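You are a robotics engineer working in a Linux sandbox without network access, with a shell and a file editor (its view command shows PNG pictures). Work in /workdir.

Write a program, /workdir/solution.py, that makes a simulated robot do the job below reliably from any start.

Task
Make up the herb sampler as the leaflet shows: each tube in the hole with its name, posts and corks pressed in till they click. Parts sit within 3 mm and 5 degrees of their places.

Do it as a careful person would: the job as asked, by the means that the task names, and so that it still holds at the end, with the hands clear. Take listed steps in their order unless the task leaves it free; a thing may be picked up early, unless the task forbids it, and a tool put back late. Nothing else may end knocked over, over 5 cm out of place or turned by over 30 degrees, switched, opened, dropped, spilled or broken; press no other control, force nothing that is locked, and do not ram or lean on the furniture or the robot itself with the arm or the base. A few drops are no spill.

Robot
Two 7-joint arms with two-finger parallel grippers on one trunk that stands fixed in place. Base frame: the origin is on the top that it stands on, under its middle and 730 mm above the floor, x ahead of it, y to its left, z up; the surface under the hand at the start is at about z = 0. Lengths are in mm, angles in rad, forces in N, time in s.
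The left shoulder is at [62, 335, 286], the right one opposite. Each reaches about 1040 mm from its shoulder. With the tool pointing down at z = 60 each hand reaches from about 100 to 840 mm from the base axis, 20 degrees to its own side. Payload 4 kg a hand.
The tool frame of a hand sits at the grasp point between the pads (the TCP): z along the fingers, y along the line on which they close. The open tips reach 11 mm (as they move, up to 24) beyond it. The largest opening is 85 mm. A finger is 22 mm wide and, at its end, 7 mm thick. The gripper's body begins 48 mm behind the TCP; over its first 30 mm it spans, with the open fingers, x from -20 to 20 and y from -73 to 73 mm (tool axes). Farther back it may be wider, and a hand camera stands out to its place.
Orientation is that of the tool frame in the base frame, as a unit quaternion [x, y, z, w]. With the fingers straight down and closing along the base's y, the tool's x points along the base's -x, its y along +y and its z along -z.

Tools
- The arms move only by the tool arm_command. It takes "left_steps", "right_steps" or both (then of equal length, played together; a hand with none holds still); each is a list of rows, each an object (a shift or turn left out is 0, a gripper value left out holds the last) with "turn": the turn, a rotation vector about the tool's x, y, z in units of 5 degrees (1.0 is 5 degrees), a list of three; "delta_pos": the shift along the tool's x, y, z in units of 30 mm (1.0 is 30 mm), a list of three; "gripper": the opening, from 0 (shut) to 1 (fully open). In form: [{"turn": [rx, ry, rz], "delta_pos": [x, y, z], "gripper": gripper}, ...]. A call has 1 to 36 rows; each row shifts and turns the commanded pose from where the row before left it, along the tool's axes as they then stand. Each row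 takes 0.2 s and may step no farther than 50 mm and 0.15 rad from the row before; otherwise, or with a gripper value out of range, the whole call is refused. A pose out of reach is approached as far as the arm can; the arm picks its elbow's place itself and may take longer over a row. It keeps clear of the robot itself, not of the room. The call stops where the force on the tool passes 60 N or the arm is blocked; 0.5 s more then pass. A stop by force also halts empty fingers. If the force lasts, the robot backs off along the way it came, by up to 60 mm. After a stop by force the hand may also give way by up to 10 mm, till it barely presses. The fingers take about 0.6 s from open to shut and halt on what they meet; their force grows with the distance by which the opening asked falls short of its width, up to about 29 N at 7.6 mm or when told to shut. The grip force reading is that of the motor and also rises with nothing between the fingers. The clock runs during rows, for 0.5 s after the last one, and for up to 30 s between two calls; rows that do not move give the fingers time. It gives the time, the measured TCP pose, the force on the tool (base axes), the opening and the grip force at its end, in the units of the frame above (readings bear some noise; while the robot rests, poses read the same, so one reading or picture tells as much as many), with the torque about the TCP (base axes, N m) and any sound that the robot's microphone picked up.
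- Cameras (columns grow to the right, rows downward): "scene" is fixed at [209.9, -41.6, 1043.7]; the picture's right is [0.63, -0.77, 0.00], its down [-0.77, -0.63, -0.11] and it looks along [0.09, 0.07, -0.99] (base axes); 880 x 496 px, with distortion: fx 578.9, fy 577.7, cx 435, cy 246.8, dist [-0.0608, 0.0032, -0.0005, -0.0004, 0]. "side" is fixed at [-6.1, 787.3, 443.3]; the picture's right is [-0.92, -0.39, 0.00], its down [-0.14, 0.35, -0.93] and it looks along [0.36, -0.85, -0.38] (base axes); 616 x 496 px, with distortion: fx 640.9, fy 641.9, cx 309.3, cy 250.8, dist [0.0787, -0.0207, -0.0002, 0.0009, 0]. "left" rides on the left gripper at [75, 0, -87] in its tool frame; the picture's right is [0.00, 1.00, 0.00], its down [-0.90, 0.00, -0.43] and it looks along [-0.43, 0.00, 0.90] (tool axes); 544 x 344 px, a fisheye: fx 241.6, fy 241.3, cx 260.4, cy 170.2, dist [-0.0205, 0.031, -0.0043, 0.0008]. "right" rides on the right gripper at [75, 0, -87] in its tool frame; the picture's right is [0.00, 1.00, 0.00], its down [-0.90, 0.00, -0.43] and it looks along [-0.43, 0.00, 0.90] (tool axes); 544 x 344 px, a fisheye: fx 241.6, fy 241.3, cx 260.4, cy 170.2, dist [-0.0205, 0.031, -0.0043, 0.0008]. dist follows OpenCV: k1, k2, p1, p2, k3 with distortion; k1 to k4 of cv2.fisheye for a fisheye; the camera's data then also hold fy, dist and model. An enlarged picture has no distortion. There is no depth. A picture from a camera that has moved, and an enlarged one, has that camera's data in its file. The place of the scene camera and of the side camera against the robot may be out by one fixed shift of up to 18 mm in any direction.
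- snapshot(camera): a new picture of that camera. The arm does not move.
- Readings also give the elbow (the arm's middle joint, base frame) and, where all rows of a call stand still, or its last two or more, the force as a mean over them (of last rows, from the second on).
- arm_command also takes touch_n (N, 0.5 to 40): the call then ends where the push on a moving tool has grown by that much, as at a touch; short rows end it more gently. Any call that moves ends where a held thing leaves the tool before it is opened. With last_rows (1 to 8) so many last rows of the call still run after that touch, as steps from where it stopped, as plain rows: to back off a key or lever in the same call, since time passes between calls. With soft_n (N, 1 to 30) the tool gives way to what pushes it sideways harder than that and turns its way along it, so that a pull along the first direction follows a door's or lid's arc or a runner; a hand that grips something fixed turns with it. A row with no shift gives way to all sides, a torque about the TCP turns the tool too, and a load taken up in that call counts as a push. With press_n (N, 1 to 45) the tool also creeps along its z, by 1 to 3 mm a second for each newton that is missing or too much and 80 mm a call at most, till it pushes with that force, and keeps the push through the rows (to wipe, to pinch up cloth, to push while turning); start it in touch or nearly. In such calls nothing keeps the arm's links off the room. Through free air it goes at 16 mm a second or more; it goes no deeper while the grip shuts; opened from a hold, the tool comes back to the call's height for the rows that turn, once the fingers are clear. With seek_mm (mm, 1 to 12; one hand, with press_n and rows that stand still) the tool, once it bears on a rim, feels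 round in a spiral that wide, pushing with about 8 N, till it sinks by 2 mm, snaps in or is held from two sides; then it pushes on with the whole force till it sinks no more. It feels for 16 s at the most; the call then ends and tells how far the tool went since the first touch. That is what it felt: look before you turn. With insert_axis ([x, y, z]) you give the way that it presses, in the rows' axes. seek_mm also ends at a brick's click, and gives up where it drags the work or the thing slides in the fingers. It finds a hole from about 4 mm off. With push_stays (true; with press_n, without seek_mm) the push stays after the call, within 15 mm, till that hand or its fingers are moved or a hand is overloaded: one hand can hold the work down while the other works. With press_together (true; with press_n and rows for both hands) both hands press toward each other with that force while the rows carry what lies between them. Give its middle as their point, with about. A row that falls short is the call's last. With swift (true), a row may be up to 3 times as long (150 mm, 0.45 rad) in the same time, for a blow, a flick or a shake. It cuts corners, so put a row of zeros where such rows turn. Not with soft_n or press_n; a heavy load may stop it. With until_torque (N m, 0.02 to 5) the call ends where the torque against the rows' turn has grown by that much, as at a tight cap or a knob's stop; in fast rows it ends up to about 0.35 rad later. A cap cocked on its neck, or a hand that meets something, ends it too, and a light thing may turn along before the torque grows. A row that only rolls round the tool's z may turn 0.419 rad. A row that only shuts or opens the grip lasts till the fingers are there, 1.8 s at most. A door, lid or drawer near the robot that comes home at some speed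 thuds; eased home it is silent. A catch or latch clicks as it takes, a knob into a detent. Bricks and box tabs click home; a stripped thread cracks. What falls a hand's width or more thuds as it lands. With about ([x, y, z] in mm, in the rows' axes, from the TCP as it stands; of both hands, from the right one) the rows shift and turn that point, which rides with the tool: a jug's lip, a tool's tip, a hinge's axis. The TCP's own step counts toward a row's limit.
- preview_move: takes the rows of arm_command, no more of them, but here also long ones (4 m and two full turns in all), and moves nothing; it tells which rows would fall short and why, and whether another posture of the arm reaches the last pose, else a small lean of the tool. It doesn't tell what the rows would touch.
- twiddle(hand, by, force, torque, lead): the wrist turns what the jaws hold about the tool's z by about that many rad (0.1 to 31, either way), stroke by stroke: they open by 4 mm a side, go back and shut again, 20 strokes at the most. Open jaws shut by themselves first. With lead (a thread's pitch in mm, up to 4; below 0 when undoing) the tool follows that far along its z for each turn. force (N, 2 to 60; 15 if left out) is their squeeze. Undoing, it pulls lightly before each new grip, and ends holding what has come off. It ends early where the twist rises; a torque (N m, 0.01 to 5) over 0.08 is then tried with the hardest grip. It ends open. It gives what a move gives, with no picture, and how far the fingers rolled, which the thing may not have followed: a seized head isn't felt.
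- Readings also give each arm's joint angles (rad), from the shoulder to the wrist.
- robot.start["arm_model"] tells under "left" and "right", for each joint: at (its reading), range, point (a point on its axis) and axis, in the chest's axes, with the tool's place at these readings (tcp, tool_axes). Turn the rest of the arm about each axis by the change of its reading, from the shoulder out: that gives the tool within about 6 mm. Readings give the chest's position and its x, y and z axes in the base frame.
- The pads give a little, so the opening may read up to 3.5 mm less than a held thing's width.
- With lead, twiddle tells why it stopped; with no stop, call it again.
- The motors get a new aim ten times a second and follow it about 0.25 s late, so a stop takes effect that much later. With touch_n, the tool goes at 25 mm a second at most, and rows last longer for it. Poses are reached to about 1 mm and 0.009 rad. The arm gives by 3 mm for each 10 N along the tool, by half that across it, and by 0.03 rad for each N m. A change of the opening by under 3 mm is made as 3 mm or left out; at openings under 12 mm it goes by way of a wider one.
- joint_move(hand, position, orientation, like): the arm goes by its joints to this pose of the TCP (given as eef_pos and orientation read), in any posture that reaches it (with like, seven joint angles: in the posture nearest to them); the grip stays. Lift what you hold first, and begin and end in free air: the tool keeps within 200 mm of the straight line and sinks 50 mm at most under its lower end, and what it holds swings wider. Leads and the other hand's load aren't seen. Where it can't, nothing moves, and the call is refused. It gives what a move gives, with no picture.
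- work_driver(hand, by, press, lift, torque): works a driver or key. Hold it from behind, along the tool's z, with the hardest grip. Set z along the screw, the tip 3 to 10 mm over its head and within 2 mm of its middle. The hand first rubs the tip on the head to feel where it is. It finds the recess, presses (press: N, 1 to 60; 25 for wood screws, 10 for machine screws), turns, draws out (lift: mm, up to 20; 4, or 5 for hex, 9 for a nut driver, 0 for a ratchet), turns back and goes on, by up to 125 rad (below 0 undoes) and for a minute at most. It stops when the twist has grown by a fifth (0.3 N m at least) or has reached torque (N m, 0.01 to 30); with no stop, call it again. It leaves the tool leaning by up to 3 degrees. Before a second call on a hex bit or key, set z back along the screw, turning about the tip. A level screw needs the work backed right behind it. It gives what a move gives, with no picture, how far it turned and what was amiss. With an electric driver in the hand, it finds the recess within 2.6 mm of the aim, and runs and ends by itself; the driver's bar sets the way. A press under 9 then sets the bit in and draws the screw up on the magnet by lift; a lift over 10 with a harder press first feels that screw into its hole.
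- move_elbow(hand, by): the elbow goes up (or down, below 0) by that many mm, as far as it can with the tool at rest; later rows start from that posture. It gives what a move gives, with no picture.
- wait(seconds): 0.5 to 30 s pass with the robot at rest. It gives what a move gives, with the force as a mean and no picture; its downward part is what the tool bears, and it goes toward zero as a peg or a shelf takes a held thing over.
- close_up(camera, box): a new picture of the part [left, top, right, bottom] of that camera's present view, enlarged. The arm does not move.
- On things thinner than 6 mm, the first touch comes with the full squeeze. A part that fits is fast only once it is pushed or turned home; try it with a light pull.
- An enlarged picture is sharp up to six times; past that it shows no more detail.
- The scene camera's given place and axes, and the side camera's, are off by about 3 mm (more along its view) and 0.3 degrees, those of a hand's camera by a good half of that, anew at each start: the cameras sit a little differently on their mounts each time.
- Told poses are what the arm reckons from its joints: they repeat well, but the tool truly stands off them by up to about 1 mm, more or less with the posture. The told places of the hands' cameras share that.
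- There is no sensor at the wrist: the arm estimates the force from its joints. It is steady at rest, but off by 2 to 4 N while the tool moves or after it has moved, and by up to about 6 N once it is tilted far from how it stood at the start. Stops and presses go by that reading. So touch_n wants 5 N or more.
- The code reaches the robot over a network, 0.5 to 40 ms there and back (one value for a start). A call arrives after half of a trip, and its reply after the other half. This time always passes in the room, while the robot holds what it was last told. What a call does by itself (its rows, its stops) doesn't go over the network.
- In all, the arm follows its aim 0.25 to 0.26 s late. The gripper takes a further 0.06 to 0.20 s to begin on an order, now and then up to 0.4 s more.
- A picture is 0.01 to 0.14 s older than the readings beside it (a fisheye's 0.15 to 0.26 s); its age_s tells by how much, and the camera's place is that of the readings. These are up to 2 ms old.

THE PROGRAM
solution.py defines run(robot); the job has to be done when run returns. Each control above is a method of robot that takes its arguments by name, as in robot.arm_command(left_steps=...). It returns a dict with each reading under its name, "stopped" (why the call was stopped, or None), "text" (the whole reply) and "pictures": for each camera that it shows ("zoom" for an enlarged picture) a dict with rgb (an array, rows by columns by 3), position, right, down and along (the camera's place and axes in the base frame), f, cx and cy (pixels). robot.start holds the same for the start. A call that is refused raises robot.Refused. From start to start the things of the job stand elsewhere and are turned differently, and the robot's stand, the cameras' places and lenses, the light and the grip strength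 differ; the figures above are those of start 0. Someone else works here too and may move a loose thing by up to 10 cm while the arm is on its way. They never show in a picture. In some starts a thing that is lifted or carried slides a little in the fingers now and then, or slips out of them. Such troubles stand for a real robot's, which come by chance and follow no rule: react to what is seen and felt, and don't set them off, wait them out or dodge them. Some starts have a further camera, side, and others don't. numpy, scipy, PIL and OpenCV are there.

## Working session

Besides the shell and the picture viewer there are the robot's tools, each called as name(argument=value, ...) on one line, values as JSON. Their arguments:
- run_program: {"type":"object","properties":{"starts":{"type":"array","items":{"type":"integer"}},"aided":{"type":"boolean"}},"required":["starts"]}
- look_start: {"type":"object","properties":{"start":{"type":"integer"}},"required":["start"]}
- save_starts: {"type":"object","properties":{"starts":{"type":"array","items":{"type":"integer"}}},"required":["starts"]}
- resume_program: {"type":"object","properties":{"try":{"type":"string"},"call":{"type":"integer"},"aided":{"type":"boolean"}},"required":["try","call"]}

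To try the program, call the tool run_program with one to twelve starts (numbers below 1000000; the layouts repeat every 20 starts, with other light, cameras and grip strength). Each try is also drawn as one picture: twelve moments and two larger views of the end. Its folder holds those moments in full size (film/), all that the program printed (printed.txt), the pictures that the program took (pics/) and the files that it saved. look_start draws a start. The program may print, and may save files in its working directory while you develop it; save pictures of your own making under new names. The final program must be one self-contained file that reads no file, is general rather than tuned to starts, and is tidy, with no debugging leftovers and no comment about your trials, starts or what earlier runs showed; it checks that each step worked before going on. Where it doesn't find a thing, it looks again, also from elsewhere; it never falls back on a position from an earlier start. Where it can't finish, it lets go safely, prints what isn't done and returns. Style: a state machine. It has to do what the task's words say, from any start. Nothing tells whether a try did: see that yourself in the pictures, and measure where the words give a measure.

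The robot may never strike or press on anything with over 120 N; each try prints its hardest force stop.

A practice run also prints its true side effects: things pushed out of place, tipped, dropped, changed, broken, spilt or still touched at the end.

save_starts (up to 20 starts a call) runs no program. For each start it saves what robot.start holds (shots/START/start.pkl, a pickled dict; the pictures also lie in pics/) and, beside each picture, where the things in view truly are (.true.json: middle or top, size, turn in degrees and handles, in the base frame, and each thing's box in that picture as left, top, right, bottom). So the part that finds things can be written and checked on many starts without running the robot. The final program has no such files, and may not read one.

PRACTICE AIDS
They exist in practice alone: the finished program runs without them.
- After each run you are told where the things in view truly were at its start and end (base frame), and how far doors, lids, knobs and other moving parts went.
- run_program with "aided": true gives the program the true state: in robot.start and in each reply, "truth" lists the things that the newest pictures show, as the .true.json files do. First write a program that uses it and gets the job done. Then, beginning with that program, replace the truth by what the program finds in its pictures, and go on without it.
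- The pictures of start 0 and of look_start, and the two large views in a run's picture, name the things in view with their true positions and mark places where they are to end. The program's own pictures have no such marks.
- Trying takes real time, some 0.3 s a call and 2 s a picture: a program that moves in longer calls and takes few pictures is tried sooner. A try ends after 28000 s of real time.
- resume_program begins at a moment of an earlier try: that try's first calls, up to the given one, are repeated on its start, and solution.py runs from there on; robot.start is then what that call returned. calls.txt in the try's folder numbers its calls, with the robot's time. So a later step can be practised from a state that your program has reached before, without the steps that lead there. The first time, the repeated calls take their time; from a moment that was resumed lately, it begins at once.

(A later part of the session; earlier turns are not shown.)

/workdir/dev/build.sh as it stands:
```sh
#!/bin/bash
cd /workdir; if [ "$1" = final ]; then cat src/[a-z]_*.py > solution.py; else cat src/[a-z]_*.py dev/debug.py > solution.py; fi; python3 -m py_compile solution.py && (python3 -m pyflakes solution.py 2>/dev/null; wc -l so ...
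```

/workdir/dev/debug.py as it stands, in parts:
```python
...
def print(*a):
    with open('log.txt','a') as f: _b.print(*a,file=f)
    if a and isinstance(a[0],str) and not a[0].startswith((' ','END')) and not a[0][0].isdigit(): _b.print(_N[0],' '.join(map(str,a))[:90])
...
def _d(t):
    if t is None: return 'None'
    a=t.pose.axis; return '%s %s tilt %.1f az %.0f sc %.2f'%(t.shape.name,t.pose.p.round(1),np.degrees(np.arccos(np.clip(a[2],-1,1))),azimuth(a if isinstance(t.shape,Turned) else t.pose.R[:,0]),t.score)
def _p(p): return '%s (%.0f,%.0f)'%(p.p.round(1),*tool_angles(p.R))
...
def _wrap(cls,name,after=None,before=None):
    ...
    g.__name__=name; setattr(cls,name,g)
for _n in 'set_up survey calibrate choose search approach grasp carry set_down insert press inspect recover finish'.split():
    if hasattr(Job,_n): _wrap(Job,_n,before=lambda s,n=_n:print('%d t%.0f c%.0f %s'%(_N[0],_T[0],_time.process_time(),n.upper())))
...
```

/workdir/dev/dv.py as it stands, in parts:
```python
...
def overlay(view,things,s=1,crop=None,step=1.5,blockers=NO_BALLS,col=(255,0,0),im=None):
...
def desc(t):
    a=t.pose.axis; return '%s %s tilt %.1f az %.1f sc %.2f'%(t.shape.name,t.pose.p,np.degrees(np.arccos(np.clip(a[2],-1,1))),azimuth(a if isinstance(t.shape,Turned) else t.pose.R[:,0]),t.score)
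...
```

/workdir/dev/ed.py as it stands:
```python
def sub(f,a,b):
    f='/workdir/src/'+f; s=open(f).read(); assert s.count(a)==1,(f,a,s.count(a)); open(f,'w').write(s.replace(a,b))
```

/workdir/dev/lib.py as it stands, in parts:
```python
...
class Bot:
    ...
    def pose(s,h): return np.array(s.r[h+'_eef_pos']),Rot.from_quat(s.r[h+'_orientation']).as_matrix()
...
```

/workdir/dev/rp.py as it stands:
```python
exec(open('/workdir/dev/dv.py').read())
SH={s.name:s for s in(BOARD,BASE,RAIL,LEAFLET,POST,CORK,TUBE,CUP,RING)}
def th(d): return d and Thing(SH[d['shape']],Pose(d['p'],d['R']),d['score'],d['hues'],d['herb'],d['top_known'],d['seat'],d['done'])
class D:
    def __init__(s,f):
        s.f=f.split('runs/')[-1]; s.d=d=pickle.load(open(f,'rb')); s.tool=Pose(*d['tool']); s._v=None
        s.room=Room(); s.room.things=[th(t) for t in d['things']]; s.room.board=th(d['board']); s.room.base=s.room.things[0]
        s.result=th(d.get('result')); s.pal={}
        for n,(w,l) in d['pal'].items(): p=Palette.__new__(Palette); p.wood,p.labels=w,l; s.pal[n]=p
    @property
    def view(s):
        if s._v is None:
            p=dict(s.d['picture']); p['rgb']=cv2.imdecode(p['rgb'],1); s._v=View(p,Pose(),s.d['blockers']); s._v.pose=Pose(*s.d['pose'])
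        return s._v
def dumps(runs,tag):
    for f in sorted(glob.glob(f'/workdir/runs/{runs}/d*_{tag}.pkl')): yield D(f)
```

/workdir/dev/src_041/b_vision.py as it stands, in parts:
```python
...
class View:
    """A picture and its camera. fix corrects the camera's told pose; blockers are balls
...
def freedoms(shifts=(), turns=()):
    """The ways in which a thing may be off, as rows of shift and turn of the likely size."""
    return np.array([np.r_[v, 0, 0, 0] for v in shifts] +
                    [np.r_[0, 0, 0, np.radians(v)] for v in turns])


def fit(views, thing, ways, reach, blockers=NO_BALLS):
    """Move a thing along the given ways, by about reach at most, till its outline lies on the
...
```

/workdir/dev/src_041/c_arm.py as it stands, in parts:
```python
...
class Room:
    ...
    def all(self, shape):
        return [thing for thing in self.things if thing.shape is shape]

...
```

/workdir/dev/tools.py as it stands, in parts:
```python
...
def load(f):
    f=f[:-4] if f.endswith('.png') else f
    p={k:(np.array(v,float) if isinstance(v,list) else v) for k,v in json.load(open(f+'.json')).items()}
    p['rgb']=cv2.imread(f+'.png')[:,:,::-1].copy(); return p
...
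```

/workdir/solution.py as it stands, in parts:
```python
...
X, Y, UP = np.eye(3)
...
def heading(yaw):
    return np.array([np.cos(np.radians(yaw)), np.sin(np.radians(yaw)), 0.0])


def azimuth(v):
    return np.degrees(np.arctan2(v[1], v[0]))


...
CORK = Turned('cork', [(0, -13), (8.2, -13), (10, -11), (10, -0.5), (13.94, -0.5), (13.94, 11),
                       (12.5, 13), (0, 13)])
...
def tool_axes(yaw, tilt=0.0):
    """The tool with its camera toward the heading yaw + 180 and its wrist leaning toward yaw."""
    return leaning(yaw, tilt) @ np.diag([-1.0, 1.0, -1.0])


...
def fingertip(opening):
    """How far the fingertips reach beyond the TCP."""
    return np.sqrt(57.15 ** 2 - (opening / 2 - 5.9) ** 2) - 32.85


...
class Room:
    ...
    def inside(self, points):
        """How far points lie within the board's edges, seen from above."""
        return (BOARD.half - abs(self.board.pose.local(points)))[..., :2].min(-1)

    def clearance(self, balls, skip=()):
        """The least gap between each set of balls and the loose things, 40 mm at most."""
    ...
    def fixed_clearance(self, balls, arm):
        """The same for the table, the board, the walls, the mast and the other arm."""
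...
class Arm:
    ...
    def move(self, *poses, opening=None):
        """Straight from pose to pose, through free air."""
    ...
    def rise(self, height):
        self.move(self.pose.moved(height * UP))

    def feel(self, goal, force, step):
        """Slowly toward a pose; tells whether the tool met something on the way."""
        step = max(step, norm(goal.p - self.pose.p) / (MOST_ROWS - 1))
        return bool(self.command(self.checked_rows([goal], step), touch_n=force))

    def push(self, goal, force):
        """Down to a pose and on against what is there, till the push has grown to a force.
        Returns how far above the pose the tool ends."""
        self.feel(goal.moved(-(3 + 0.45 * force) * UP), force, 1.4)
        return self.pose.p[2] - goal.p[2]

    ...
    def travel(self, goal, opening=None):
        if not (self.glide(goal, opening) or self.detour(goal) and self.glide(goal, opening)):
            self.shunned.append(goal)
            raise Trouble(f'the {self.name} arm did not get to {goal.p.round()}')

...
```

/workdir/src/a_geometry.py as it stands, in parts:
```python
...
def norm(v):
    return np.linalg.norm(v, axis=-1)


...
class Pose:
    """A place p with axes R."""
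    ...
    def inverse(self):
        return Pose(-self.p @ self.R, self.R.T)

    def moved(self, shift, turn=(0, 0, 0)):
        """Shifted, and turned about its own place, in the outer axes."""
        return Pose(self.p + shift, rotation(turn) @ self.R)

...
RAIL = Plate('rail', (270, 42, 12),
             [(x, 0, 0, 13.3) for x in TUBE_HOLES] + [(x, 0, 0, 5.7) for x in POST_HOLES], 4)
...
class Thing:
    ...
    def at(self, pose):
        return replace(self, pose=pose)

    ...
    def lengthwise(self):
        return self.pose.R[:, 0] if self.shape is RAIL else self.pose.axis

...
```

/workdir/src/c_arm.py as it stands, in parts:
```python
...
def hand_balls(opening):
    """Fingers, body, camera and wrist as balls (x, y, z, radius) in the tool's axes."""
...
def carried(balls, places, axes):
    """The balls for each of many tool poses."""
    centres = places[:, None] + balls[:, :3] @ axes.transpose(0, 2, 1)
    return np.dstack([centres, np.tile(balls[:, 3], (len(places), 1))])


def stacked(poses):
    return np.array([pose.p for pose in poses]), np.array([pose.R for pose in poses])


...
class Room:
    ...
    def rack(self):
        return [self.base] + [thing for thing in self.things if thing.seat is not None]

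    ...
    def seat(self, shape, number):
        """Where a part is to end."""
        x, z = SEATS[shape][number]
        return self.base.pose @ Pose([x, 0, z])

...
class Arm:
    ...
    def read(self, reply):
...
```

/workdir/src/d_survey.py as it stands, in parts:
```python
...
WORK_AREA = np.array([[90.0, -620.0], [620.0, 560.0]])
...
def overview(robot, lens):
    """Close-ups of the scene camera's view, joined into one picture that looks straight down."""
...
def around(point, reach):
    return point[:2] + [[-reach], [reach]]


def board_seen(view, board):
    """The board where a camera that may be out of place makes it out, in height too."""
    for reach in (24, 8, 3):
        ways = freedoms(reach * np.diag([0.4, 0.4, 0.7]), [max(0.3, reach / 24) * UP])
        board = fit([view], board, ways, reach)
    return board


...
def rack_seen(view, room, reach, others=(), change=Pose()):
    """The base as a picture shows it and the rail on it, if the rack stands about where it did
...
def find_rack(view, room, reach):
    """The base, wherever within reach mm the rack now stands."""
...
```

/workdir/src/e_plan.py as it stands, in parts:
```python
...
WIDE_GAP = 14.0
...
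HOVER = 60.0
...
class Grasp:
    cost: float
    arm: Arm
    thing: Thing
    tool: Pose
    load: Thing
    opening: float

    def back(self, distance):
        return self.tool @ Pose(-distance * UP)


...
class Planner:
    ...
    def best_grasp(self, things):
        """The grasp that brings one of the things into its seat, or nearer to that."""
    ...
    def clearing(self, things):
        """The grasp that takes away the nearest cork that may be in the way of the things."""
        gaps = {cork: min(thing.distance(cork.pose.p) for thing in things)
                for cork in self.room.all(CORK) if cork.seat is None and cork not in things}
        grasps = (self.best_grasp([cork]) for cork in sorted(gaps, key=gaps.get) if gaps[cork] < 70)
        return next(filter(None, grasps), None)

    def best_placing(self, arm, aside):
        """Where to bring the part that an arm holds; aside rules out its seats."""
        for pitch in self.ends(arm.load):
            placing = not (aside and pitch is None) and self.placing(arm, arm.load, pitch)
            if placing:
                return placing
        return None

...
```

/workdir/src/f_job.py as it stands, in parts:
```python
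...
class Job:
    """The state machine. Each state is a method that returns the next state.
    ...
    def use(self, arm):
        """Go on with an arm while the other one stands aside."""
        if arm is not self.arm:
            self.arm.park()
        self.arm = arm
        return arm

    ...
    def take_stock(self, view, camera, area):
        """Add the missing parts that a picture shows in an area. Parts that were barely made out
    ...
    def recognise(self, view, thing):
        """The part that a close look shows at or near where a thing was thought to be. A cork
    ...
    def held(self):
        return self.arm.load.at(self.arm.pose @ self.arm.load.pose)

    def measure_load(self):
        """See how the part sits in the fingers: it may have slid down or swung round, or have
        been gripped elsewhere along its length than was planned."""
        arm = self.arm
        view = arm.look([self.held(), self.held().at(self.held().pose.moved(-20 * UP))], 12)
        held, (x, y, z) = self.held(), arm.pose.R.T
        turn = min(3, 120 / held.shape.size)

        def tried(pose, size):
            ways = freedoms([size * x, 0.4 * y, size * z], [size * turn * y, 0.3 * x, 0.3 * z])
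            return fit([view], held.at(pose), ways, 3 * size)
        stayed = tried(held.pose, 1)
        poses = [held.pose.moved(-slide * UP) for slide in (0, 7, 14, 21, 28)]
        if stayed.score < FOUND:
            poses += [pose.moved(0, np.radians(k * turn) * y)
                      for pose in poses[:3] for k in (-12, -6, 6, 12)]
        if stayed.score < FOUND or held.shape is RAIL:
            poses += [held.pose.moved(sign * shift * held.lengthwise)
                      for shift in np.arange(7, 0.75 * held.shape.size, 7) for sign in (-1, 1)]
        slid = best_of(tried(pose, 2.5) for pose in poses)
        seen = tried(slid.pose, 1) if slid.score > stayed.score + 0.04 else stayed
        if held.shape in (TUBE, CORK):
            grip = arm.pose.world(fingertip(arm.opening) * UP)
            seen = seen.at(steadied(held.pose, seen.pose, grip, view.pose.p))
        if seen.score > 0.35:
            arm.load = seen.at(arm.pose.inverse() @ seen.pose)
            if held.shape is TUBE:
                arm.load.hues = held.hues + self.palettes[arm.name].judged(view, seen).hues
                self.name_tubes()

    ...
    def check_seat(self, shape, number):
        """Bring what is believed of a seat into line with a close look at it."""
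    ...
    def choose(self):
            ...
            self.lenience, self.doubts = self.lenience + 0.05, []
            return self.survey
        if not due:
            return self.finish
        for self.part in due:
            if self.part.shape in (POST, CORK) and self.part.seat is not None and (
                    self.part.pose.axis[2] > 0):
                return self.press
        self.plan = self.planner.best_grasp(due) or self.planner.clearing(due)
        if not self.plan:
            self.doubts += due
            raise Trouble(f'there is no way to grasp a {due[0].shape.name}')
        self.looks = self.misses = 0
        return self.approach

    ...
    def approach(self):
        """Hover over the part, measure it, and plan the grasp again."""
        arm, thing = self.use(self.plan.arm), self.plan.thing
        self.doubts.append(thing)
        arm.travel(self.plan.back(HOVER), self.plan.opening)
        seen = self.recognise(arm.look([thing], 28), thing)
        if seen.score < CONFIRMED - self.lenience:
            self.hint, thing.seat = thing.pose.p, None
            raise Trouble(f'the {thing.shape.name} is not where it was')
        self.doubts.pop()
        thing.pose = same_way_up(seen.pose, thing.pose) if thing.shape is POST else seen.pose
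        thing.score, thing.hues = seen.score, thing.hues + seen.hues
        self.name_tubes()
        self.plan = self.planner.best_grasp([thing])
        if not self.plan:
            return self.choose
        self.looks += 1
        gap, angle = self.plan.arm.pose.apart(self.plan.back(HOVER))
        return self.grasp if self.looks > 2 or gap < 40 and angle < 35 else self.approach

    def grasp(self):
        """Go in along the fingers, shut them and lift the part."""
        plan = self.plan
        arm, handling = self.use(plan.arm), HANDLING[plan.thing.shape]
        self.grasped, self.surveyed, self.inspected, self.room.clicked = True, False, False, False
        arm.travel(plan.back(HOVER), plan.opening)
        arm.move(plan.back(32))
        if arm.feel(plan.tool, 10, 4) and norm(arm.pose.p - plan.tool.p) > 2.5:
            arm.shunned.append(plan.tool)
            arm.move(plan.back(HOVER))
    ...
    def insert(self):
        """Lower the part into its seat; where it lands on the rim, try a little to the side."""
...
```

```bash
cd /workdir; cat > dev/alias.py <<'EOF'
exec(open('/workdir/dev/rp.py').read())
class A: pass
def job(d):
    J=Job.__new__(Job); J.room=d.room; J.palettes=d.pal; J.arm=A(); J.arm.name=d.d['arm']; J.arm.pose=d.tool; J.arm.look=lambda *a:d.view; J.arm.opening=42; J.arm.load=None; J.room.arms=[J.arm]; return J
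rng=np.random.default_rng(0); mode=sys.argv[1]
for d in dumps(sys.argv[2],mode):
    if d.result.shape is not RAIL: continue
    J=job(d); out=[]; t0=time.time()
    for shift in (0,42,-42,84,rng.uniform(-95,95)):
        if mode=='seen':
            t=d.room.things[d.d['index']]; t.pose=d.result.pose.moved(shift*d.result.lengthwise); r=J.recognise(d.view,t); out.append('%.1f/%.2f'%(norm(r.pose.p-d.result.pose.p),r.score))
        else:
            J.arm.load=d.result.at(d.result.pose.moved(shift*d.result.lengthwise)); J.measure_load(); r=J.arm.load; out.append('%.1f/%.2f'%(norm(r.pose.p-d.result.pose.p),r.score))
    print(d.f,*out,'%.1fs'%((time.time()-t0)/5),flush=True)
EOF
(timeout 500 python3 dev/alias.py seen '0[34][2479]_*' > /tmp/a1.txt 2>&1 & timeout 500 python3 dev/alias.py load '0[34][2479]_*' > /tmp/a2.txt 2>&1; wait); cat /tmp/a1.txt /tmp/a2.txt
```

```text
032_start115/d014_seen.pkl 0.0/0.96 0.0/0.96 0.0/0.96 0.0/0.96 0.0/0.96 7.6s
032_start116/d076_seen.pkl 0.0/0.96 0.0/0.96 0.0/0.96 0.0/0.96 0.0/0.96 0.9s
032_start117/d022_seen.pkl 0.0/0.96 0.0/0.96 0.0/0.96 0.0/0.96 0.0/0.96 0.9s
032_start118/d022_seen.pkl 0.0/0.96 0.0/0.96 0.0/0.96 0.0/0.96 0.0/0.96 7.9s
032_start119/d026_seen.pkl 0.0/0.96 0.0/0.96 0.0/0.96 0.0/0.96 0.0/0.96 7.5s
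034_start43/d025_seen.pkl 0.0/0.96 0.0/0.96 0.0/0.96 0.0/0.96 0.0/0.96 0.5s
034_start54/d016_seen.pkl 0.0/0.96 0.0/0.96 0.0/0.96 0.0/0.96 0.0/0.96 4.9s
037_start311/d020_seen.pkl 0.0/0.95 0.0/0.95 0.0/0.95 0.0/0.95 0.0/0.95 0.5s
037_start312/d018_seen.pkl 0.0/0.96 0.0/0.96 0.0/0.96 0.0/0.96 0.0/0.96 0.5s
037_start313/d017_seen.pkl 0.0/0.96 0.0/0.96 0.0/0.96 0.0/0.96 0.0/0.96 0.5s
037_start314/d018_seen.pkl 0.0/0.93 0.0/0.93 0.0/0.93 0.0/0.93 0.0/0.93 4.7s
037_start315/d014_seen.pkl 0.0/0.96 0.0/0.96 0.0/0.96 0.0/0.96 0.0/0.96 4.4s
037_start316/d011_seen.pkl 0.0/0.96 0.0/0.96 0.0/0.96 0.0/0.96 0.0/0.96 4.4s
037_start317/d021_seen.pkl 0.0/0.93 0.0/0.93 0.0/0.93 0.0/0.93 0.0/0.93 0.4s
037_start318/d020_seen.pkl 0.0/0.95 0.0/0.95 0.0/0.95 0.0/0.95 0.0/0.95 0.4s
037_start325/d018_seen.pkl 0.0/0.96 0.0/0.96 0.0/0.96 0.0/0.96 0.0/0.96 4.6s
037_start329/d008_seen.pkl 0.0/0.93 0.0/0.93 0.0/0.93 0.0/0.93 0.0/0.93 4.6s
039_start60/d014_seen.pkl 0.0/0.96 0.0/0.96 0.0/0.96 0.0/0.96 0.0/0.96 0.4s
039_start62/d026_seen.pkl 0.0/0.96 0.0/0.96 0.0/0.96 0.0/0.96 0.0/0.96 0.4s
039_start65/d018_seen.pkl 0.0/0.96 0.0/0.96 0.0/0.96 0.0/0.96 0.0/0.96 4.7s
039_start66/d020_seen.pkl 0.0/0.93 0.0/0.93 0.0/0.93 0.0/0.93 0.0/0.93 0.4s
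039_start67/d008_seen.pkl 0.0/0.96 0.0/0.96 0.0/0.96 0.0/0.96 0.0/0.96 4.4s
039_start68/d016_seen.pkl 0.0/0.96 0.0/0.96 0.0/0.96 0.0/0.96 0.0/0.96 4.4s
042_start67/d008_seen.pkl 0.0/0.96 0.0/0.96 0.0/0.96 0.0/0.96 0.0/0.96 4.4s
042_start68/d017_seen.pkl 0.0/0.96 0.0/0.96 0.0/0.96 0.0/0.96 0.0/0.96 4.6s
042_start68/d019_seen.pkl 0.0/0.96 0.0/0.96 0.0/0.96 0.0/0.96 0.0/0.96 4.9s
044_start521/d014_seen.pkl 0.0/0.96 0.0/0.96 0.0/0.96 0.0/0.96 0.0/0.96 4.9s
044_start565/d018_seen.pkl 0.0/0.96 0.0/0.96 0.0/0.96 0.0/0.96 0.0/0.96 0.5s
044_start565/d020_seen.pkl 0.0/0.96 0.0/0.96 0.0/0.96 0.0/0.96 0.0/0.96 0.5s
044_start612/d019_seen.pkl 0.0/0.96 0.0/0.96 0.0/0.96 0.0/0.96 0.0/0.96 4.9s
044_start633/d045_seen.pkl 0.0/0.96 0.0/0.96 0.0/0.96 0.0/0.96 0.0/0.96 0.5s
032_start115/d015_load.pkl 0.1/0.76 42.0/0.76 42.0/0.76 0.1/0.76 42.0/0.76 0.8s
032_start115/d016_load.pkl 0.0/0.76 42.0/0.77 42.0/0.77 0.0/0.76 42.0/0.77 0.7s
032_start116/d077_load.pkl 42.0/0.69 42.0/0.69 42.0/0.69 0.0/0.64 84.0/0.67 0.8s
032_start117/d023_load.pkl 0.1/0.72 42.0/0.74 42.0/0.74 0.1/0.72 42.0/0.74 0.8s
032_start118/d023_load.pkl 0.0/0.71 0.0/0.71 42.0/0.71 0.0/0.71 0.0/0.71 0.9s
032_start119/d027_load.pkl 42.0/0.76 42.0/0.76 42.0/0.76 0.0/0.68 0.0/0.68 0.8s
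034_start43/d026_load.pkl 0.0/0.79 0.0/0.79 42.0/0.77 0.0/0.79 0.0/0.79 0.8s
034_start54/d017_load.pkl 42.0/0.76 42.0/0.76 42.0/0.76 0.0/0.70 42.0/0.76 0.7s
034_start54/d019_load.pkl 42.0/0.75 42.0/0.75 42.0/0.75 0.0/0.68 42.0/0.75 0.9s
037_start311/d021_load.pkl 42.0/0.74 42.0/0.74 42.0/0.74 0.0/0.69 0.0/0.69 0.7s
037_start312/d019_load.pkl 42.0/0.76 42.0/0.76 42.0/0.76 0.0/0.69 42.0/0.76 0.8s
037_start313/d018_load.pkl 0.0/0.79 0.0/0.79 0.0/0.79 0.0/0.79 0.0/0.79 0.8s
037_start314/d019_load.pkl 0.0/0.71 42.0/0.75 42.0/0.75 0.0/0.71 0.0/0.71 0.6s
037_start315/d015_load.pkl 42.0/0.70 42.0/0.70 42.0/0.70 0.0/0.65 84.0/0.70 0.7s
037_start316/d012_load.pkl 42.0/0.77 42.0/0.77 42.0/0.77 0.0/0.72 42.0/0.77 0.6s
037_start317/d022_load.pkl 42.0/0.73 42.0/0.73 42.0/0.73 0.0/0.69 42.0/0.73 0.8s
037_start318/d021_load.pkl 0.0/0.77 0.0/0.77 42.0/0.74 0.0/0.77 0.0/0.77 0.8s
037_start325/d019_load.pkl 0.0/0.71 42.0/0.73 42.0/0.73 0.0/0.71 42.0/0.73 0.8s
037_start329/d009_load.pkl 0.0/0.78 0.0/0.78 42.0/0.77 0.0/0.78 42.0/0.77 0.7s
039_start60/d015_load.pkl 42.0/0.74 42.0/0.74 42.0/0.74 0.0/0.67 42.0/0.74 0.8s
039_start62/d027_load.pkl 0.0/0.70 42.0/0.73 42.0/0.73 0.0/0.70 42.0/0.73 0.7s
039_start65/d019_load.pkl 42.0/0.79 42.0/0.79 42.0/0.79 0.0/0.71 42.0/0.79 0.8s
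039_start66/d021_load.pkl 42.0/0.75 42.0/0.75 42.0/0.75 0.0/0.70 42.0/0.75 0.8s
039_start67/d009_load.pkl 0.0/0.69 42.0/0.70 42.0/0.70 0.0/0.69 42.0/0.70 0.8s
039_start68/d017_load.pkl 0.0/0.77 0.0/0.77 42.0/0.75 0.0/0.77 0.0/0.77 0.7s
042_start67/d009_load.pkl 0.0/0.68 42.0/0.70 42.0/0.70 0.0/0.68 42.0/0.70 0.8s
042_start68/d020_load.pkl 0.0/0.76 0.0/0.76 42.0/0.75 0.0/0.76 0.0/0.76 0.9s
044_start521/d015_load.pkl 42.0/0.79 42.0/0.79 42.0/0.79 0.0/0.75 0.0/0.75 0.8s
044_start565/d021_load.pkl 0.0/0.71 42.0/0.74 42.0/0.74 0.0/0.71 42.0/0.74 0.7s
044_start612/d020_load.pkl 0.0/0.74 0.1/0.74 0.1/0.74 0.1/0.74 0.1/0.74 0.8s
044_start633/d046_load.pkl 0.0/0.78 0.0/0.78 42.0/0.74 0.0/0.78 0.0/0.78 0.8s
```

```bash
cd /workdir; cat > /tmp/e2.py <<'EOF'
import sys; sys.path.insert(0,'/workdir/dev')
from ed import sub
sub('f_job.py','''            poses += [held.pose.moved(sign * shift * held.lengthwise)
                      for shift in np.arange(7, 0.75 * held.shape.size, 7) for sign in (-1, 1)]
''','''            # On the camera's side the rail's end is out of view, and one hole is like the next.
            away = held.lengthwise * np.copysign(1, -held.lengthwise @ x)
            poses += [held.pose.moved(shift * away)
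                      for shift in np.arange(-21, 0.75 * held.shape.size, 7)]
''')
EOF
python3 /tmp/e2.py
sed -i 's/for shift in (0,42,-42,84,rng.uniform(-95,95)):/for shift in ((0,42,-42,84,rng.uniform(-95,95)) if mode=="seen" else (0,-42,-84,rng.uniform(-95,0),rng.uniform(0,21))):/' dev/alias.py
cat > dev/slant.py <<'EOF'
exec(open('/workdir/dev/rp.py').read())
class A: pass
d=D('/workdir/runs/044_start565/d023_seat.pkl'); room=d.room
room.things=[t for t in room.things if t.shape is not RAIL]; print([desc(t) for t in room.rack()])
J=Job.__new__(Job); J.room=room; J.palettes=d.pal; J.arm=A(); J.arm.name='left'; J.arm.load=None; room.arms=[J.arm]; J.doubts=[]; J.lenience=0
P='/workdir/runs/043_start565/pics/'
v=View(load(P+'437_zoom')); J.arm.look=lambda *a:v
print('rack',desc(rack_seen(v,room,5)))
room.things.append(Thing(RAIL,room.seat(RAIL,0),seat=0,done=True)); print('rack',desc(rack_seen(v,room,5)))
_b=best_of
def best_of(t): r=_b(t); print('  best',r and desc(r)) if VERB else 0; return r
VERB=1; J.check_seat(RAIL,0); VERB=0; print([desc(t) for t in room.all(RAIL)])
t0=time.time(); J.take_stock(v,'left',around(room.base.pose.p,135)); print([desc(t) for t in room.all(RAIL)],time.time()-t0)
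cv2.imwrite('/workdir/pics/b1.png',overlay(v,room.all(RAIL)+room.rack()))
room.things=[t for t in room.things if t.shape is not RAIL]
class R:
    n=443
    def close_up(s,**k): s.n+=1; return {'pictures':{'zoom':load(P+f'{s.n}_zoom')}}
pic=overview(R(),View(load(P+'443_scene'))); b=board_seen(View(pic),room.board); w=View(pic,Pose(room.board.pose.p-b.pose.p))
print(desc(find_rack(w,room,130)))
t0=time.time(); J.take_stock(w,'scene',WORK_AREA); print([desc(t) for t in room.all(RAIL)],time.time()-t0)
cv2.imwrite('/workdir/pics/b2.png',overlay(w,room.all(RAIL)+room.rack(),crop=200))
EOF
(timeout 500 python3 dev/slant.py > /tmp/a1.txt 2>&1 & timeout 500 python3 dev/alias.py load '0[34][2479]_*' > /tmp/a2.txt 2>&1; wait); cat /tmp/a1.txt /tmp/a2.txt; python3 mont.py pics/a.png 2 600 pics/b1.png pics/b2.png
```

```text
['base [268.32  41.24  20.95] tilt 0.0 az -90.8 sc 0.88', 'post [269.93 159.23  55.95] tilt 0.0 az 0.0 sc 0.63', 'post [266.71 -76.74  55.95] tilt 0.0 az 0.0 sc 0.74']
rack base [271.43  40.33  20.95] tilt 0.0 az -90.7 sc 0.45
rack base [271.39  40.34  20.95] tilt 0.0 az -90.7 sc 0.45
  best rail [268.96  40.87  85.14] tilt 0.4 az -90.8 sc 0.18
[]
['rail [271.68  41.33  60.58] tilt 12.5 az -89.8 sc 0.62'] 37.67679715156555
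base [269.53  42.36  20.95] tilt 0.0 az -90.8 sc 0.52
['rail [270.08  84.29  70.29] tilt 13.5 az -90.9 sc 0.89'] 33.33648371696472
032_start115/d015_load.pkl 0.1/0.76 42.0/0.76 84.0/0.76 42.0/0.76 0.1/0.76 0.5s
032_start115/d016_load.pkl 0.0/0.76 42.0/0.77 84.0/0.75 42.0/0.77 0.0/0.76 0.7s
032_start116/d077_load.pkl 0.0/0.64 42.0/0.69 84.0/0.67 42.0/0.69 0.0/0.64 0.7s
032_start117/d023_load.pkl 0.1/0.72 42.0/0.74 84.0/0.71 41.9/0.74 0.1/0.72 0.4s
032_start118/d023_load.pkl 0.0/0.71 42.0/0.71 84.0/0.70 42.0/0.71 0.0/0.71 0.5s
032_start119/d027_load.pkl 0.0/0.68 42.0/0.76 84.0/0.74 42.0/0.76 0.0/0.68 0.6s
034_start43/d026_load.pkl 0.0/0.79 42.0/0.77 0.0/0.79 0.0/0.79 0.0/0.79 0.6s
034_start54/d017_load.pkl 0.0/0.70 42.0/0.76 42.0/0.76 42.0/0.76 0.0/0.71 0.6s
034_start54/d019_load.pkl 0.0/0.68 42.0/0.75 42.0/0.75 42.0/0.75 0.0/0.68 0.7s
037_start311/d021_load.pkl 0.0/0.69 42.0/0.74 42.0/0.74 42.0/0.74 0.0/0.69 0.7s
037_start312/d019_load.pkl 0.0/0.69 42.0/0.76 42.0/0.76 42.0/0.76 0.0/0.69 0.4s
037_start313/d018_load.pkl 0.0/0.79 0.0/0.79 0.0/0.79 0.0/0.79 0.0/0.79 0.6s
037_start314/d019_load.pkl 0.0/0.71 42.0/0.75 42.0/0.75 42.0/0.75 0.0/0.71 0.7s
037_start315/d015_load.pkl 0.0/0.65 42.0/0.70 84.0/0.70 0.0/0.65 0.0/0.65 0.6s
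037_start316/d012_load.pkl 0.0/0.72 42.0/0.77 84.0/0.77 42.0/0.77 0.0/0.72 0.6s
037_start317/d022_load.pkl 0.0/0.69 42.0/0.73 84.0/0.72 42.0/0.73 0.0/0.69 0.6s
037_start318/d021_load.pkl 0.0/0.77 42.0/0.74 84.0/0.76 84.0/0.76 0.0/0.77 0.4s
037_start325/d019_load.pkl 0.0/0.71 42.0/0.73 42.0/0.73 42.0/0.73 0.0/0.71 0.6s
037_start329/d009_load.pkl 0.0/0.78 42.0/0.77 0.0/0.78 0.0/0.78 0.0/0.78 0.6s
039_start60/d015_load.pkl 0.0/0.67 42.0/0.74 42.0/0.74 0.0/0.67 0.0/0.67 0.7s
039_start62/d027_load.pkl 0.0/0.70 42.0/0.73 84.0/0.70 42.0/0.73 0.0/0.70 0.5s
039_start65/d019_load.pkl 0.0/0.71 42.0/0.79 42.0/0.79 42.0/0.79 0.0/0.71 0.6s
039_start66/d021_load.pkl 0.0/0.70 42.0/0.75 84.0/0.74 42.0/0.75 0.0/0.70 0.6s
039_start67/d009_load.pkl 0.0/0.69 42.0/0.70 42.0/0.70 42.0/0.70 0.0/0.69 0.5s
039_start68/d017_load.pkl 0.0/0.77 42.0/0.75 0.0/0.77 0.0/0.77 0.0/0.77 0.6s
042_start67/d009_load.pkl 0.0/0.68 42.0/0.70 42.0/0.70 42.0/0.70 0.0/0.68 0.3s
042_start68/d020_load.pkl 0.0/0.76 42.0/0.75 84.0/0.72 0.0/0.76 0.0/0.76 0.3s
044_start521/d015_load.pkl 0.0/0.75 42.0/0.79 84.0/0.76 42.0/0.79 0.0/0.75 0.3s
044_start565/d021_load.pkl 0.0/0.71 42.0/0.74 84.0/0.71 42.0/0.74 0.0/0.71 0.4s
044_start612/d020_load.pkl 0.0/0.74 0.1/0.74 0.1/0.74 0.0/0.74 0.1/0.74 0.3s
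044_start633/d046_load.pkl 0.0/0.78 42.0/0.74 0.0/0.78 0.0/0.78 0.1/0.78 0.3s
```

View /workdir/pics/a.png

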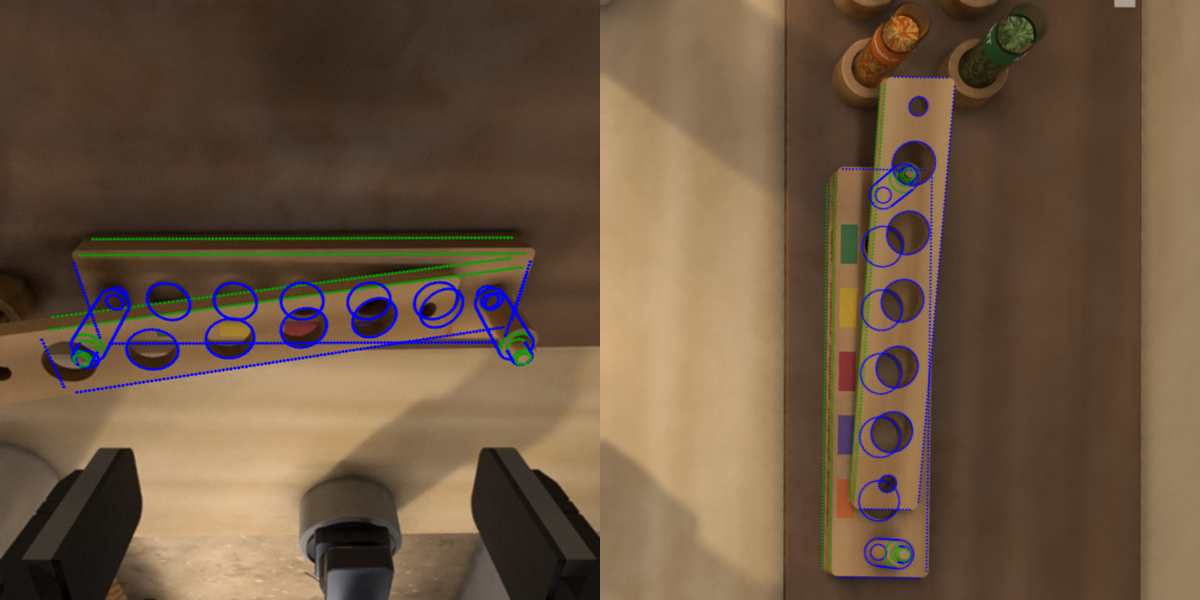

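```bash
cd /workdir; cat > dev/alias2.py <<'EOF'
exec(open('/workdir/dev/rp.py').read())
d=D('/workdir/runs/044_start565/d021_load.pkl'); cam=d.tool.inverse()@d.view.pose; print(d.result.pose.p,d.result.lengthwise)
def scores(v,tool,load):
    x,y,z=tool.R.T; held=load.at(tool@load.pose); out=[]
    for s in (-84,-42,0,42,84):
        t=held.at(held.pose.moved(-s*x))
        for size in (2.5,1): t=fit([v],t,freedoms([size*x,.4*y,size*z],[size*.88*y,.3*x,.3*z]),3*size)
        out.append(t.score)
    return np.round(out,2)
for n in (345,358,370,424):
    v=View(load(f'/workdir/runs/043_start565/pics/{n}_zoom')); tool=v.pose@cam.inverse()
    b=carried(hand_balls(41),*stacked([tool]))[0]; v.blockers=b[norm(b[:,:3]-v.pose.p)>45]
    print(n,scores(v,tool,d.result))
for d in dumps('0[34][2479]_*','load'):
    if d.result.shape is RAIL: print(d.f,d.result.pose.p.round(),scores(d.view,d.tool,d.result))
EOF
python3 dev/alias2.py
```

```text
[-0.02 -0.02 17.99] [-1.    0.   -0.01]
345 [0.46 0.55 0.52 0.64 0.55]
358 [0.42 0.62 0.57 0.63 0.36]
370 [0.36 0.5  0.21 0.28 0.22]
424 [0.46 0.6  0.57 0.62 0.44]
032_start115/d015_load.pkl [ 0. -0. 24.] [0.76 0.76 0.76 0.62 0.57]
032_start115/d016_load.pkl [-0. -0. 24.] [0.75 0.77 0.76 0.63 0.58]
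032_start116/d077_load.pkl [-0. -0. 18.] [0.67 0.69 0.64 0.54 0.49]
032_start117/d023_load.pkl [20. -0. 20.] [0.7  0.74 0.72 0.63 0.58]
032_start118/d023_load.pkl [21. -0. 18.] [0.7  0.71 0.71 0.61 0.55]
032_start119/d027_load.pkl [ 0.  0. 19.] [0.74 0.76 0.68 0.59 0.53]
034_start43/d026_load.pkl [20. -0. 19.] [0.74 0.77 0.79 0.65 0.56]
034_start54/d017_load.pkl [ 1. -0. 17.] [0.7  0.76 0.7  0.6  0.54]
034_start54/d019_load.pkl [ 1. -0. 17.] [0.7  0.75 0.68 0.61 0.54]
037_start311/d021_load.pkl [ 0.  0. 18.] [0.7  0.74 0.69 0.6  0.56]
037_start312/d019_load.pkl [ 1.  0. 18.] [0.7  0.76 0.69 0.59 0.54]
037_start313/d018_load.pkl [21.  0. 18.] [0.75 0.75 0.79 0.64 0.53]
037_start314/d019_load.pkl [ 0.  0. 18.] [0.71 0.75 0.71 0.62 0.57]
037_start315/d015_load.pkl [-1. -0. 17.] [0.7  0.7  0.65 0.59 0.52]
037_start316/d012_load.pkl [ 0.  1. 18.] [0.77 0.77 0.72 0.63 0.56]
037_start317/d022_load.pkl [21.  0. 19.] [0.72 0.73 0.69 0.6  0.54]
037_start318/d021_load.pkl [22.  0. 18.] [0.76 0.74 0.77 0.64 0.58]
037_start325/d019_load.pkl [ 0.  0. 18.] [0.67 0.73 0.71 0.61 0.59]
037_start329/d009_load.pkl [21.  1. 19.] [0.72 0.77 0.78 0.66 0.58]
039_start60/d015_load.pkl [ 0.  0. 18.] [0.69 0.74 0.67 0.61 0.56]
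039_start62/d027_load.pkl [ 0. -1. 18.] [0.7  0.73 0.7  0.61 0.54]
039_start65/d019_load.pkl [-0.  0. 18.] [0.73 0.79 0.71 0.63 0.57]
039_start66/d021_load.pkl [-0. -0. 18.] [0.74 0.75 0.7  0.6  0.54]
039_start67/d009_load.pkl [ 0.  0. 18.] [0.63 0.7  0.69 0.57 0.56]
039_start68/d017_load.pkl [21. -0. 19.] [0.73 0.75 0.77 0.64 0.55]
042_start67/d009_load.pkl [ 0.  0. 18.] [0.64 0.7  0.68 0.59 0.56]
042_start68/d020_load.pkl [21. -0. 19.] [0.72 0.75 0.76 0.63 0.54]
044_start521/d015_load.pkl [-0.  0. 18.] [0.76 0.79 0.75 0.62 0.57]
044_start565/d021_load.pkl [-0. -0. 18.] [0.71 0.74 0.71 0.61 0.57]
044_start612/d020_load.pkl [21.  0. 19.] [0.62 0.67 0.74 0.6  0.53]
044_start633/d046_load.pkl [21.  0. 19.] [0.73 0.74 0.78 0.65 0.56]
```

```bash
cd /workdir; cat > /tmp/e3.py <<'EOF'
import sys; sys.path.insert(0,'/workdir/dev')
from ed import sub
sub('e_plan.py','''    load: Thing
    opening: float

    def back''','''    load: Thing
    opening: float
    drag: object = None     # how the thing is to be slid, where it isn't to be lifted

    def back''')
sub('e_plan.py','''    def best_placing(self, arm, aside):''','''    def dragging(self, things):
        """The way to slide one of the things under the shut fingertips to where it can be
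        grasped."""
        for reach, thing in itertools.product((30, 60, 90), things):
            start, options = thing.pose, []
            top = start.p + (min(thing.shape.radius, thing.shape.top) + fingertip(0)) * UP
            tools = [Pose(top, tool_axes(yaw)) for yaw in range(0, 360, 15)]
            for shift in self.slides(thing, reach):
                thing.pose = start.moved(shift)
                grasp, thing.pose = self.best_grasp([thing]), start
                for arm in self.room.arms if grasp else ():
                    costs = np.max([arm.costs([tool.moved(share * shift) for tool in tools], 0,
                                              [thing]) for share in (0, 0.5, 1)], axis=0)
                    k = np.argmin(costs)
                    options.append(Grasp(grasp.cost + costs[k], arm, thing, tools[k], None, 0, shift))
            best = min(options, key=lambda option: option.cost, default=None)
            if best and np.isfinite(best.cost):
                return best
        return None

    def slides(self, thing, reach):
        """The free shifts of a loose, low thing; one that could roll goes lengthwise."""
        room, steep = self.room, abs(thing.lengthwise[2]) > 0.5
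        if thing.seat is not None or steep and thing.shape is not CORK:
            return
        for turn in range(0, 360, 45 if steep or thing.shape is RAIL else 180):
            shift = reach * heading(azimuth(thing.lengthwise) + turn)
            balls = thing.balls() + np.linspace(0, np.r_[shift, 0], 13)[:, None]
            gaps = np.minimum(room.clearance(balls, [thing]), room.fixed_clearance(balls, None))
            same_ground = room.inside(thing.pose.p) * room.inside(thing.pose.p + shift) > 0
            if same_ground and gaps.min() > gaps[0] - 2:
                yield shift

    def best_placing(self, arm, aside):''')
sub('f_job.py','''        self.plan = self.planner.best_grasp(due) or self.planner.clearing(due)
''','''        planner = self.planner
        self.plan = planner.best_grasp(due) or planner.clearing(due) or planner.dragging(due)
''')
sub('f_job.py','''        self.plan = self.planner.best_grasp([thing])
        if not self.plan:
            return self.choose
''','''        self.plan = self.planner.best_grasp([thing]) or self.planner.dragging([thing])
        if not self.plan:
            return self.choose
        if self.plan.drag is not None:
            return self.drag
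''')
sub('f_job.py','''    def grasp(self):
''','''    def drag(self):
        """Slide a part that the fingers can't get round, under their tips."""
        plan = self.plan
        arm = self.use(plan.arm)
        arm.travel(plan.back(HOVER), 0)
        arm.move(plan.back(12))
        arm.push(plan.tool, 5)
        arm.move(arm.pose.moved(-2 * UP))
        arm.feel(arm.pose.moved(plan.drag), 20, 4)
        plan.thing.pose = plan.thing.pose.moved((arm.pose.p - plan.tool.p) * [1, 1, 0])
        arm.rise(50)
        return self.choose

    def grasp(self):
''')
EOF
python3 /tmp/e3.py
sed -i 's/approach grasp carry/approach drag grasp carry/' dev/debug.py
cat >> dev/debug.py <<'EOF'
_wrap(Planner,'dragging',after=lambda s,r,*a:print('    dragplan',r and '%.1f %s %s %s by %s'%(r.cost,r.arm.name,_p(r.tool),_d(r.thing),r.drag)))
EOF
dev/build.sh; cat >> solution.py <<'EOF'
MOST_ROUNDS=9
FINGER_ROOM=((WIDE_GAP,2,4,0),)
EOF
```

```text
2111 solution.py
```

run_program(starts=[633])

```text
start 633: the program ran to its end; ended at 211 s after 206 calls; force stops 0; side effects: none; picture: runs/047_start633/film.png
truly, at the start (base frame, mm): rack rail middle [407.0, 188.0, 16.0], turned -98.0 degrees; mint tube middle [330.0, 290.0, 68.0], turned -120.0 degrees; camomile tube middle [260.0, 410.0, 68.0], turned -105.0 degrees; hibiscus tube middle [330.0, 350.0, 68.0], turned -90.0 degrees; lavender tube middle [260.0, 350.0, 68.0], turned -75.0 degrees; marigold tube middle [260.0, 290.0, 68.0], turned -60.0 degrees; rack post middle [386.0, -132.0, 19.0], turned -136.0 degrees; rack post middle [267.0, -323.0, 9.0], turned 89.0 degrees; cork stopper middle [325.0, -164.0, 23.0], turned 95.0 degrees; cork stopper middle [446.0, -221.0, 23.0], turned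 -40.0 degrees; cork stopper middle [336.0, -288.0, 14.0], turned 180.0 degrees; cork stopper middle [335.0, -50.0, 23.0], turned 2.0 degrees; cork stopper middle [302.0, -116.0, 23.0], turned 168.0 degrees; herb sampler leaflet middle [576.0, 36.0, 133.0], turned -94.0 degrees; sampler board middle [330.0, 90.0, 19.0], turned -90.0 degrees; rack base middle [270.0, 90.0, 21.0], turned -90.0 degrees
truly, at the end (base frame, mm): rack rail middle [407.0, 188.0, 16.0], turned -98.0 degrees; mint tube middle [330.0, 290.0, 68.0], turned -120.0 degrees; camomile tube middle [260.0, 410.0, 68.0], turned -105.0 degrees; hibiscus tube middle [330.0, 350.0, 68.0], turned -90.0 degrees; lavender tube middle [260.0, 350.0, 68.0], turned -75.0 degrees; marigold tube middle [260.0, 290.0, 68.0], turned -60.0 degrees; rack post middle [386.0, -132.0, 19.0], turned -136.0 degrees; rack post middle [270.0, -28.0, 56.0], turned 13.0 degrees; cork stopper middle [381.0, 1.0, 23.0], turned 65.0 degrees; cork stopper middle [446.0, -221.0, 23.0], turned -40.0 degrees; cork stopper middle [336.0, -288.0, 14.0], turned 180.0 degrees; cork stopper middle [271.0, -100.0, 23.0], turned 48.0 degrees; cork stopper middle [421.0, -50.0, 23.0], turned -162.0 degrees
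206 Not done: 1 of 2 posts not in place.
206 Not done: 1 of 1 rails not in place.
206 Not done: 5 of 5 tubes not in place.
206 Not done: 5 of 5 corks not in place.
```

```bash
cd /workdir; sed -i 's/planner.best_grasp(due) or planner.clearing(due) or planner.dragging(due)/planner.best_grasp(due) or planner.dragging(due) or planner.clearing(due)/' src/f_job.py; dev/build.sh; cat >> solution.py <<'EOF'
MOST_ROUNDS=8
FINGER_ROOM=((WIDE_GAP,2,4,0),)
EOF
```

```text
2111 solution.py
```

run_program(starts=[633])

```text
start 633: the program ran to its end; ended at 222 s after 197 calls; force stops 0; side effects: none; picture: runs/048_start633/film.png
truly, at the start (base frame, mm): rack rail middle [407.0, 188.0, 16.0], turned -98.0 degrees; mint tube middle [330.0, 290.0, 68.0], turned -120.0 degrees; camomile tube middle [260.0, 410.0, 68.0], turned -105.0 degrees; hibiscus tube middle [330.0, 350.0, 68.0], turned -90.0 degrees; lavender tube middle [260.0, 350.0, 68.0], turned -75.0 degrees; marigold tube middle [260.0, 290.0, 68.0], turned -60.0 degrees; rack post middle [386.0, -132.0, 19.0], turned -136.0 degrees; rack post middle [267.0, -323.0, 9.0], turned 89.0 degrees; cork stopper middle [325.0, -164.0, 23.0], turned 95.0 degrees; cork stopper middle [446.0, -221.0, 23.0], turned -40.0 degrees; cork stopper middle [336.0, -288.0, 14.0], turned 180.0 degrees; cork stopper middle [335.0, -50.0, 23.0], turned 2.0 degrees; cork stopper middle [302.0, -116.0, 23.0], turned 168.0 degrees; herb sampler leaflet middle [576.0, 36.0, 133.0], turned -94.0 degrees; sampler board middle [330.0, 90.0, 19.0], turned -90.0 degrees; rack base middle [270.0, 90.0, 21.0], turned -90.0 degrees
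truly, at the end (base frame, mm): rack rail middle [407.0, 188.0, 16.0], turned -98.0 degrees; mint tube middle [330.0, 290.0, 68.0], turned -120.0 degrees; camomile tube middle [260.0, 410.0, 68.0], turned -105.0 degrees; hibiscus tube middle [330.0, 350.0, 68.0], turned -90.0 degrees; lavender tube middle [260.0, 350.0, 68.0], turned -75.0 degrees; marigold tube middle [260.0, 290.0, 68.0], turned -60.0 degrees; rack post middle [382.0, -129.0, 19.0], turned -136.0 degrees; rack post middle [270.0, -28.0, 56.0], turned 83.0 degrees; cork stopper middle [325.0, -164.0, 23.0], turned 95.0 degrees; cork stopper middle [446.0, -221.0, 23.0], turned -40.0 degrees; cork stopper middle [336.0, -288.0, 14.0], turned 180.0 degrees; cork stopper middle [335.0, -50.0, 23.0], turned 2.0 degrees; cork stopper middle [302.0, -116.0, 23.0], turned 168.0 degrees
197 Not done: 1 of 2 posts not in place.
197 Not done: 1 of 1 rails not in place.
197 Not done: 5 of 5 tubes not in place.
197 Not done: 5 of 5 corks not in place.
```

```bash
cd /workdir; sed -n '50,110p' runs/048_start633/log.txt | cut -c1-170
```

```text
       F [0.4, -0.8, -1.6]
    feel 24N from [ 0.58 -0.8  21.45] to [-0.12  0.8  13.65] TOUCH
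125 t136 c20 CHOOSE
    plan None
    plan 5.9 right [ 368.8 -115.7   37.6] (-47,38) open 32 post [ 364.7 -111.4   18.8] tilt 90.0 az -47 sc 0.67 herb None
    dragplan 6.6 right [ 385.2 -133.2   51.8] (-45,0) post [ 385.2 -133.2   18.8] tilt 90.0 az -47 sc 0.67 by [-20.55  21.85   0.  ]
125 t136 c20 APPROACH
    seen post [ 385.8 -132.3   18.9] tilt 90.0 az -46 sc 0.79 moved [0.6 0.9 0.1] 
    plan None
    plan 5.7 right [ 369.2 -115.    37.7] (-46,38) open 32 post [ 365.1 -110.7   18.9] tilt 90.0 az -46 sc 0.79 herb None
    dragplan 6.4 right [ 385.8 -132.3   51.9] (-45,0) post [ 385.8 -132.3   18.9] tilt 90.0 az -46 sc 0.79 by [-20.72  21.69   0.  ]
130 t142 c21 DRAG
       F [0.9, -0.2, 0.2]
    feel 5N from [ 0.07  0.14 17.4 ] to [0.67 0.54 5.  ] TOUCH
       F [4.9, -1.1, 5.0]
    feel 20N from [ 20.72 -21.69   0.  ] to [ 0.12 -0.89  0.  ] 
137 t151 c21 CHOOSE
    plan 5.9 right [ 370.5 -114.9   37.7] (-46,38) open 32 post [ 366.4 -110.6   18.9] tilt 90.0 az -46 sc 0.79 herb None
137 t151 c22 APPROACH
    seen post [ 383.7 -131.9   18.6] tilt 90.0 az -45 sc 0.68 moved [ 17.3 -21.3  -0.3] 
    plan None
    plan 5.2 right [ 366.7 -115.    37.5] (-45,38) open 32 post [ 362.5 -110.7   18.6] tilt 90.0 az -45 sc 0.68 herb None
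    dragplan 5.9 right [ 383.7 -131.9   51.6] (-45,0) post [ 383.7 -131.9   18.6] tilt 90.0 az -45 sc 0.68 by [-21.29  21.14   0.  ]
143 t156 c23 DRAG
       F [2.1, -1.5, -0.3]
    feel 5N from [-0.24 -0.72 16.56] to [0.56 0.58 4.96] TOUCH
       F [3.3, -1.2, 5.2]
    feel 20N from [ 21.29 -21.14   0.  ] to [ 0.79 -0.84  0.2 ] 
151 t168 c23 CHOOSE
    plan 5.5 right [ 368.3 -115.    37.5] (-45,38) open 32 post [ 364.1 -110.8   18.6] tilt 90.0 az -45 sc 0.68 herb None
151 t168 c23 APPROACH
    seen post [ 383.3 -131.3   18.4] tilt 90.0 az -46 sc 0.75 moved [ 19.2 -20.5  -0.2] 
    plan None
    plan 5.2 right [ 366.5 -114.2   37.3] (-46,38) open 32 post [ 362.3 -109.9   18.4] tilt 90.0 az -46 sc 0.75 herb None
    dragplan 5.9 right [ 383.3 -131.3   51.4] (-45,0) post [ 383.3 -131.3   18.4] tilt 90.0 az -46 sc 0.75 by [-21.02  21.4    0.  ]
157 t172 c24 DRAG
       F [1.6, 3.0, -0.8]
    feel 5N from [-0.08 -0.79 17.33] to [1.42 0.11 5.23] TOUCH
       F [3.8, -3.3, 6.0]
    feel 20N from [ 21.02 -21.4    0.  ] to [ 0.32 -0.6  -0.2 ] 
165 t184 c24 CHOOSE
    plan 5.6 right [ 368.3 -114.6   37.3] (-46,38) open 32 post [ 364.1 -110.3   18.4] tilt 90.0 az -46 sc 0.75 herb None
165 t184 c25 APPROACH
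    seen post [ 382.4 -130.4   18.4] tilt 90.0 az -46 sc 0.74 moved [ 18.3 -20.1  -0. ] 
    plan None
    plan 5.0 right [ 365.6 -113.2   37.2] (-46,38) open 32 post [ 361.4 -108.9   18.4] tilt 90.0 az -46 sc 0.74 herb None
    dragplan 5.7 right [ 382.4 -130.4   51.4] (-45,0) post [ 382.4 -130.4   18.4] tilt 90.0 az -46 sc 0.74 by [-20.99  21.43   0.  ]
171 t189 c26 DRAG
       F [1.5, -0.2, 0.4]
    feel 5N from [ 0.37 -0.74 16.28] to [ 0.37 -0.04  5.38] TOUCH
       F [2.6, -2.5, 5.9]
    feel 20N from [ 20.99 -21.43   0.  ] to [-0.31 -1.43 -0.1 ] 
180 t201 c26 CHOOSE
    plan 5.2 right [ 366.  -114.5   37.2] (-46,38) open 32 post [ 361.8 -110.2   18.4] tilt 90.0 az -46 sc 0.74 herb None
180 t201 c26 APPROACH
    seen post [ 382.1 -129.8   18.5] tilt 90.0 az -46 sc 0.74 moved [ 20.3 -19.6   0.1] 
    plan None
    plan 4.9 right [ 365.3 -112.6   37.3] (-46,38) open 32 post [ 361.1 -108.3   18.5] tilt 90.0 az -46 sc 0.74 herb None
    dragplan 5.6 right [ 382.1 -129.8   51.5] (-45,0) post [ 382.1 -129.8   18.5] tilt 90.0 az -46 sc 0.74 by [-21.01  21.42   0.  ]
185 t205 c27 DRAG
       F [2.2, -1.1, -0.4]
```

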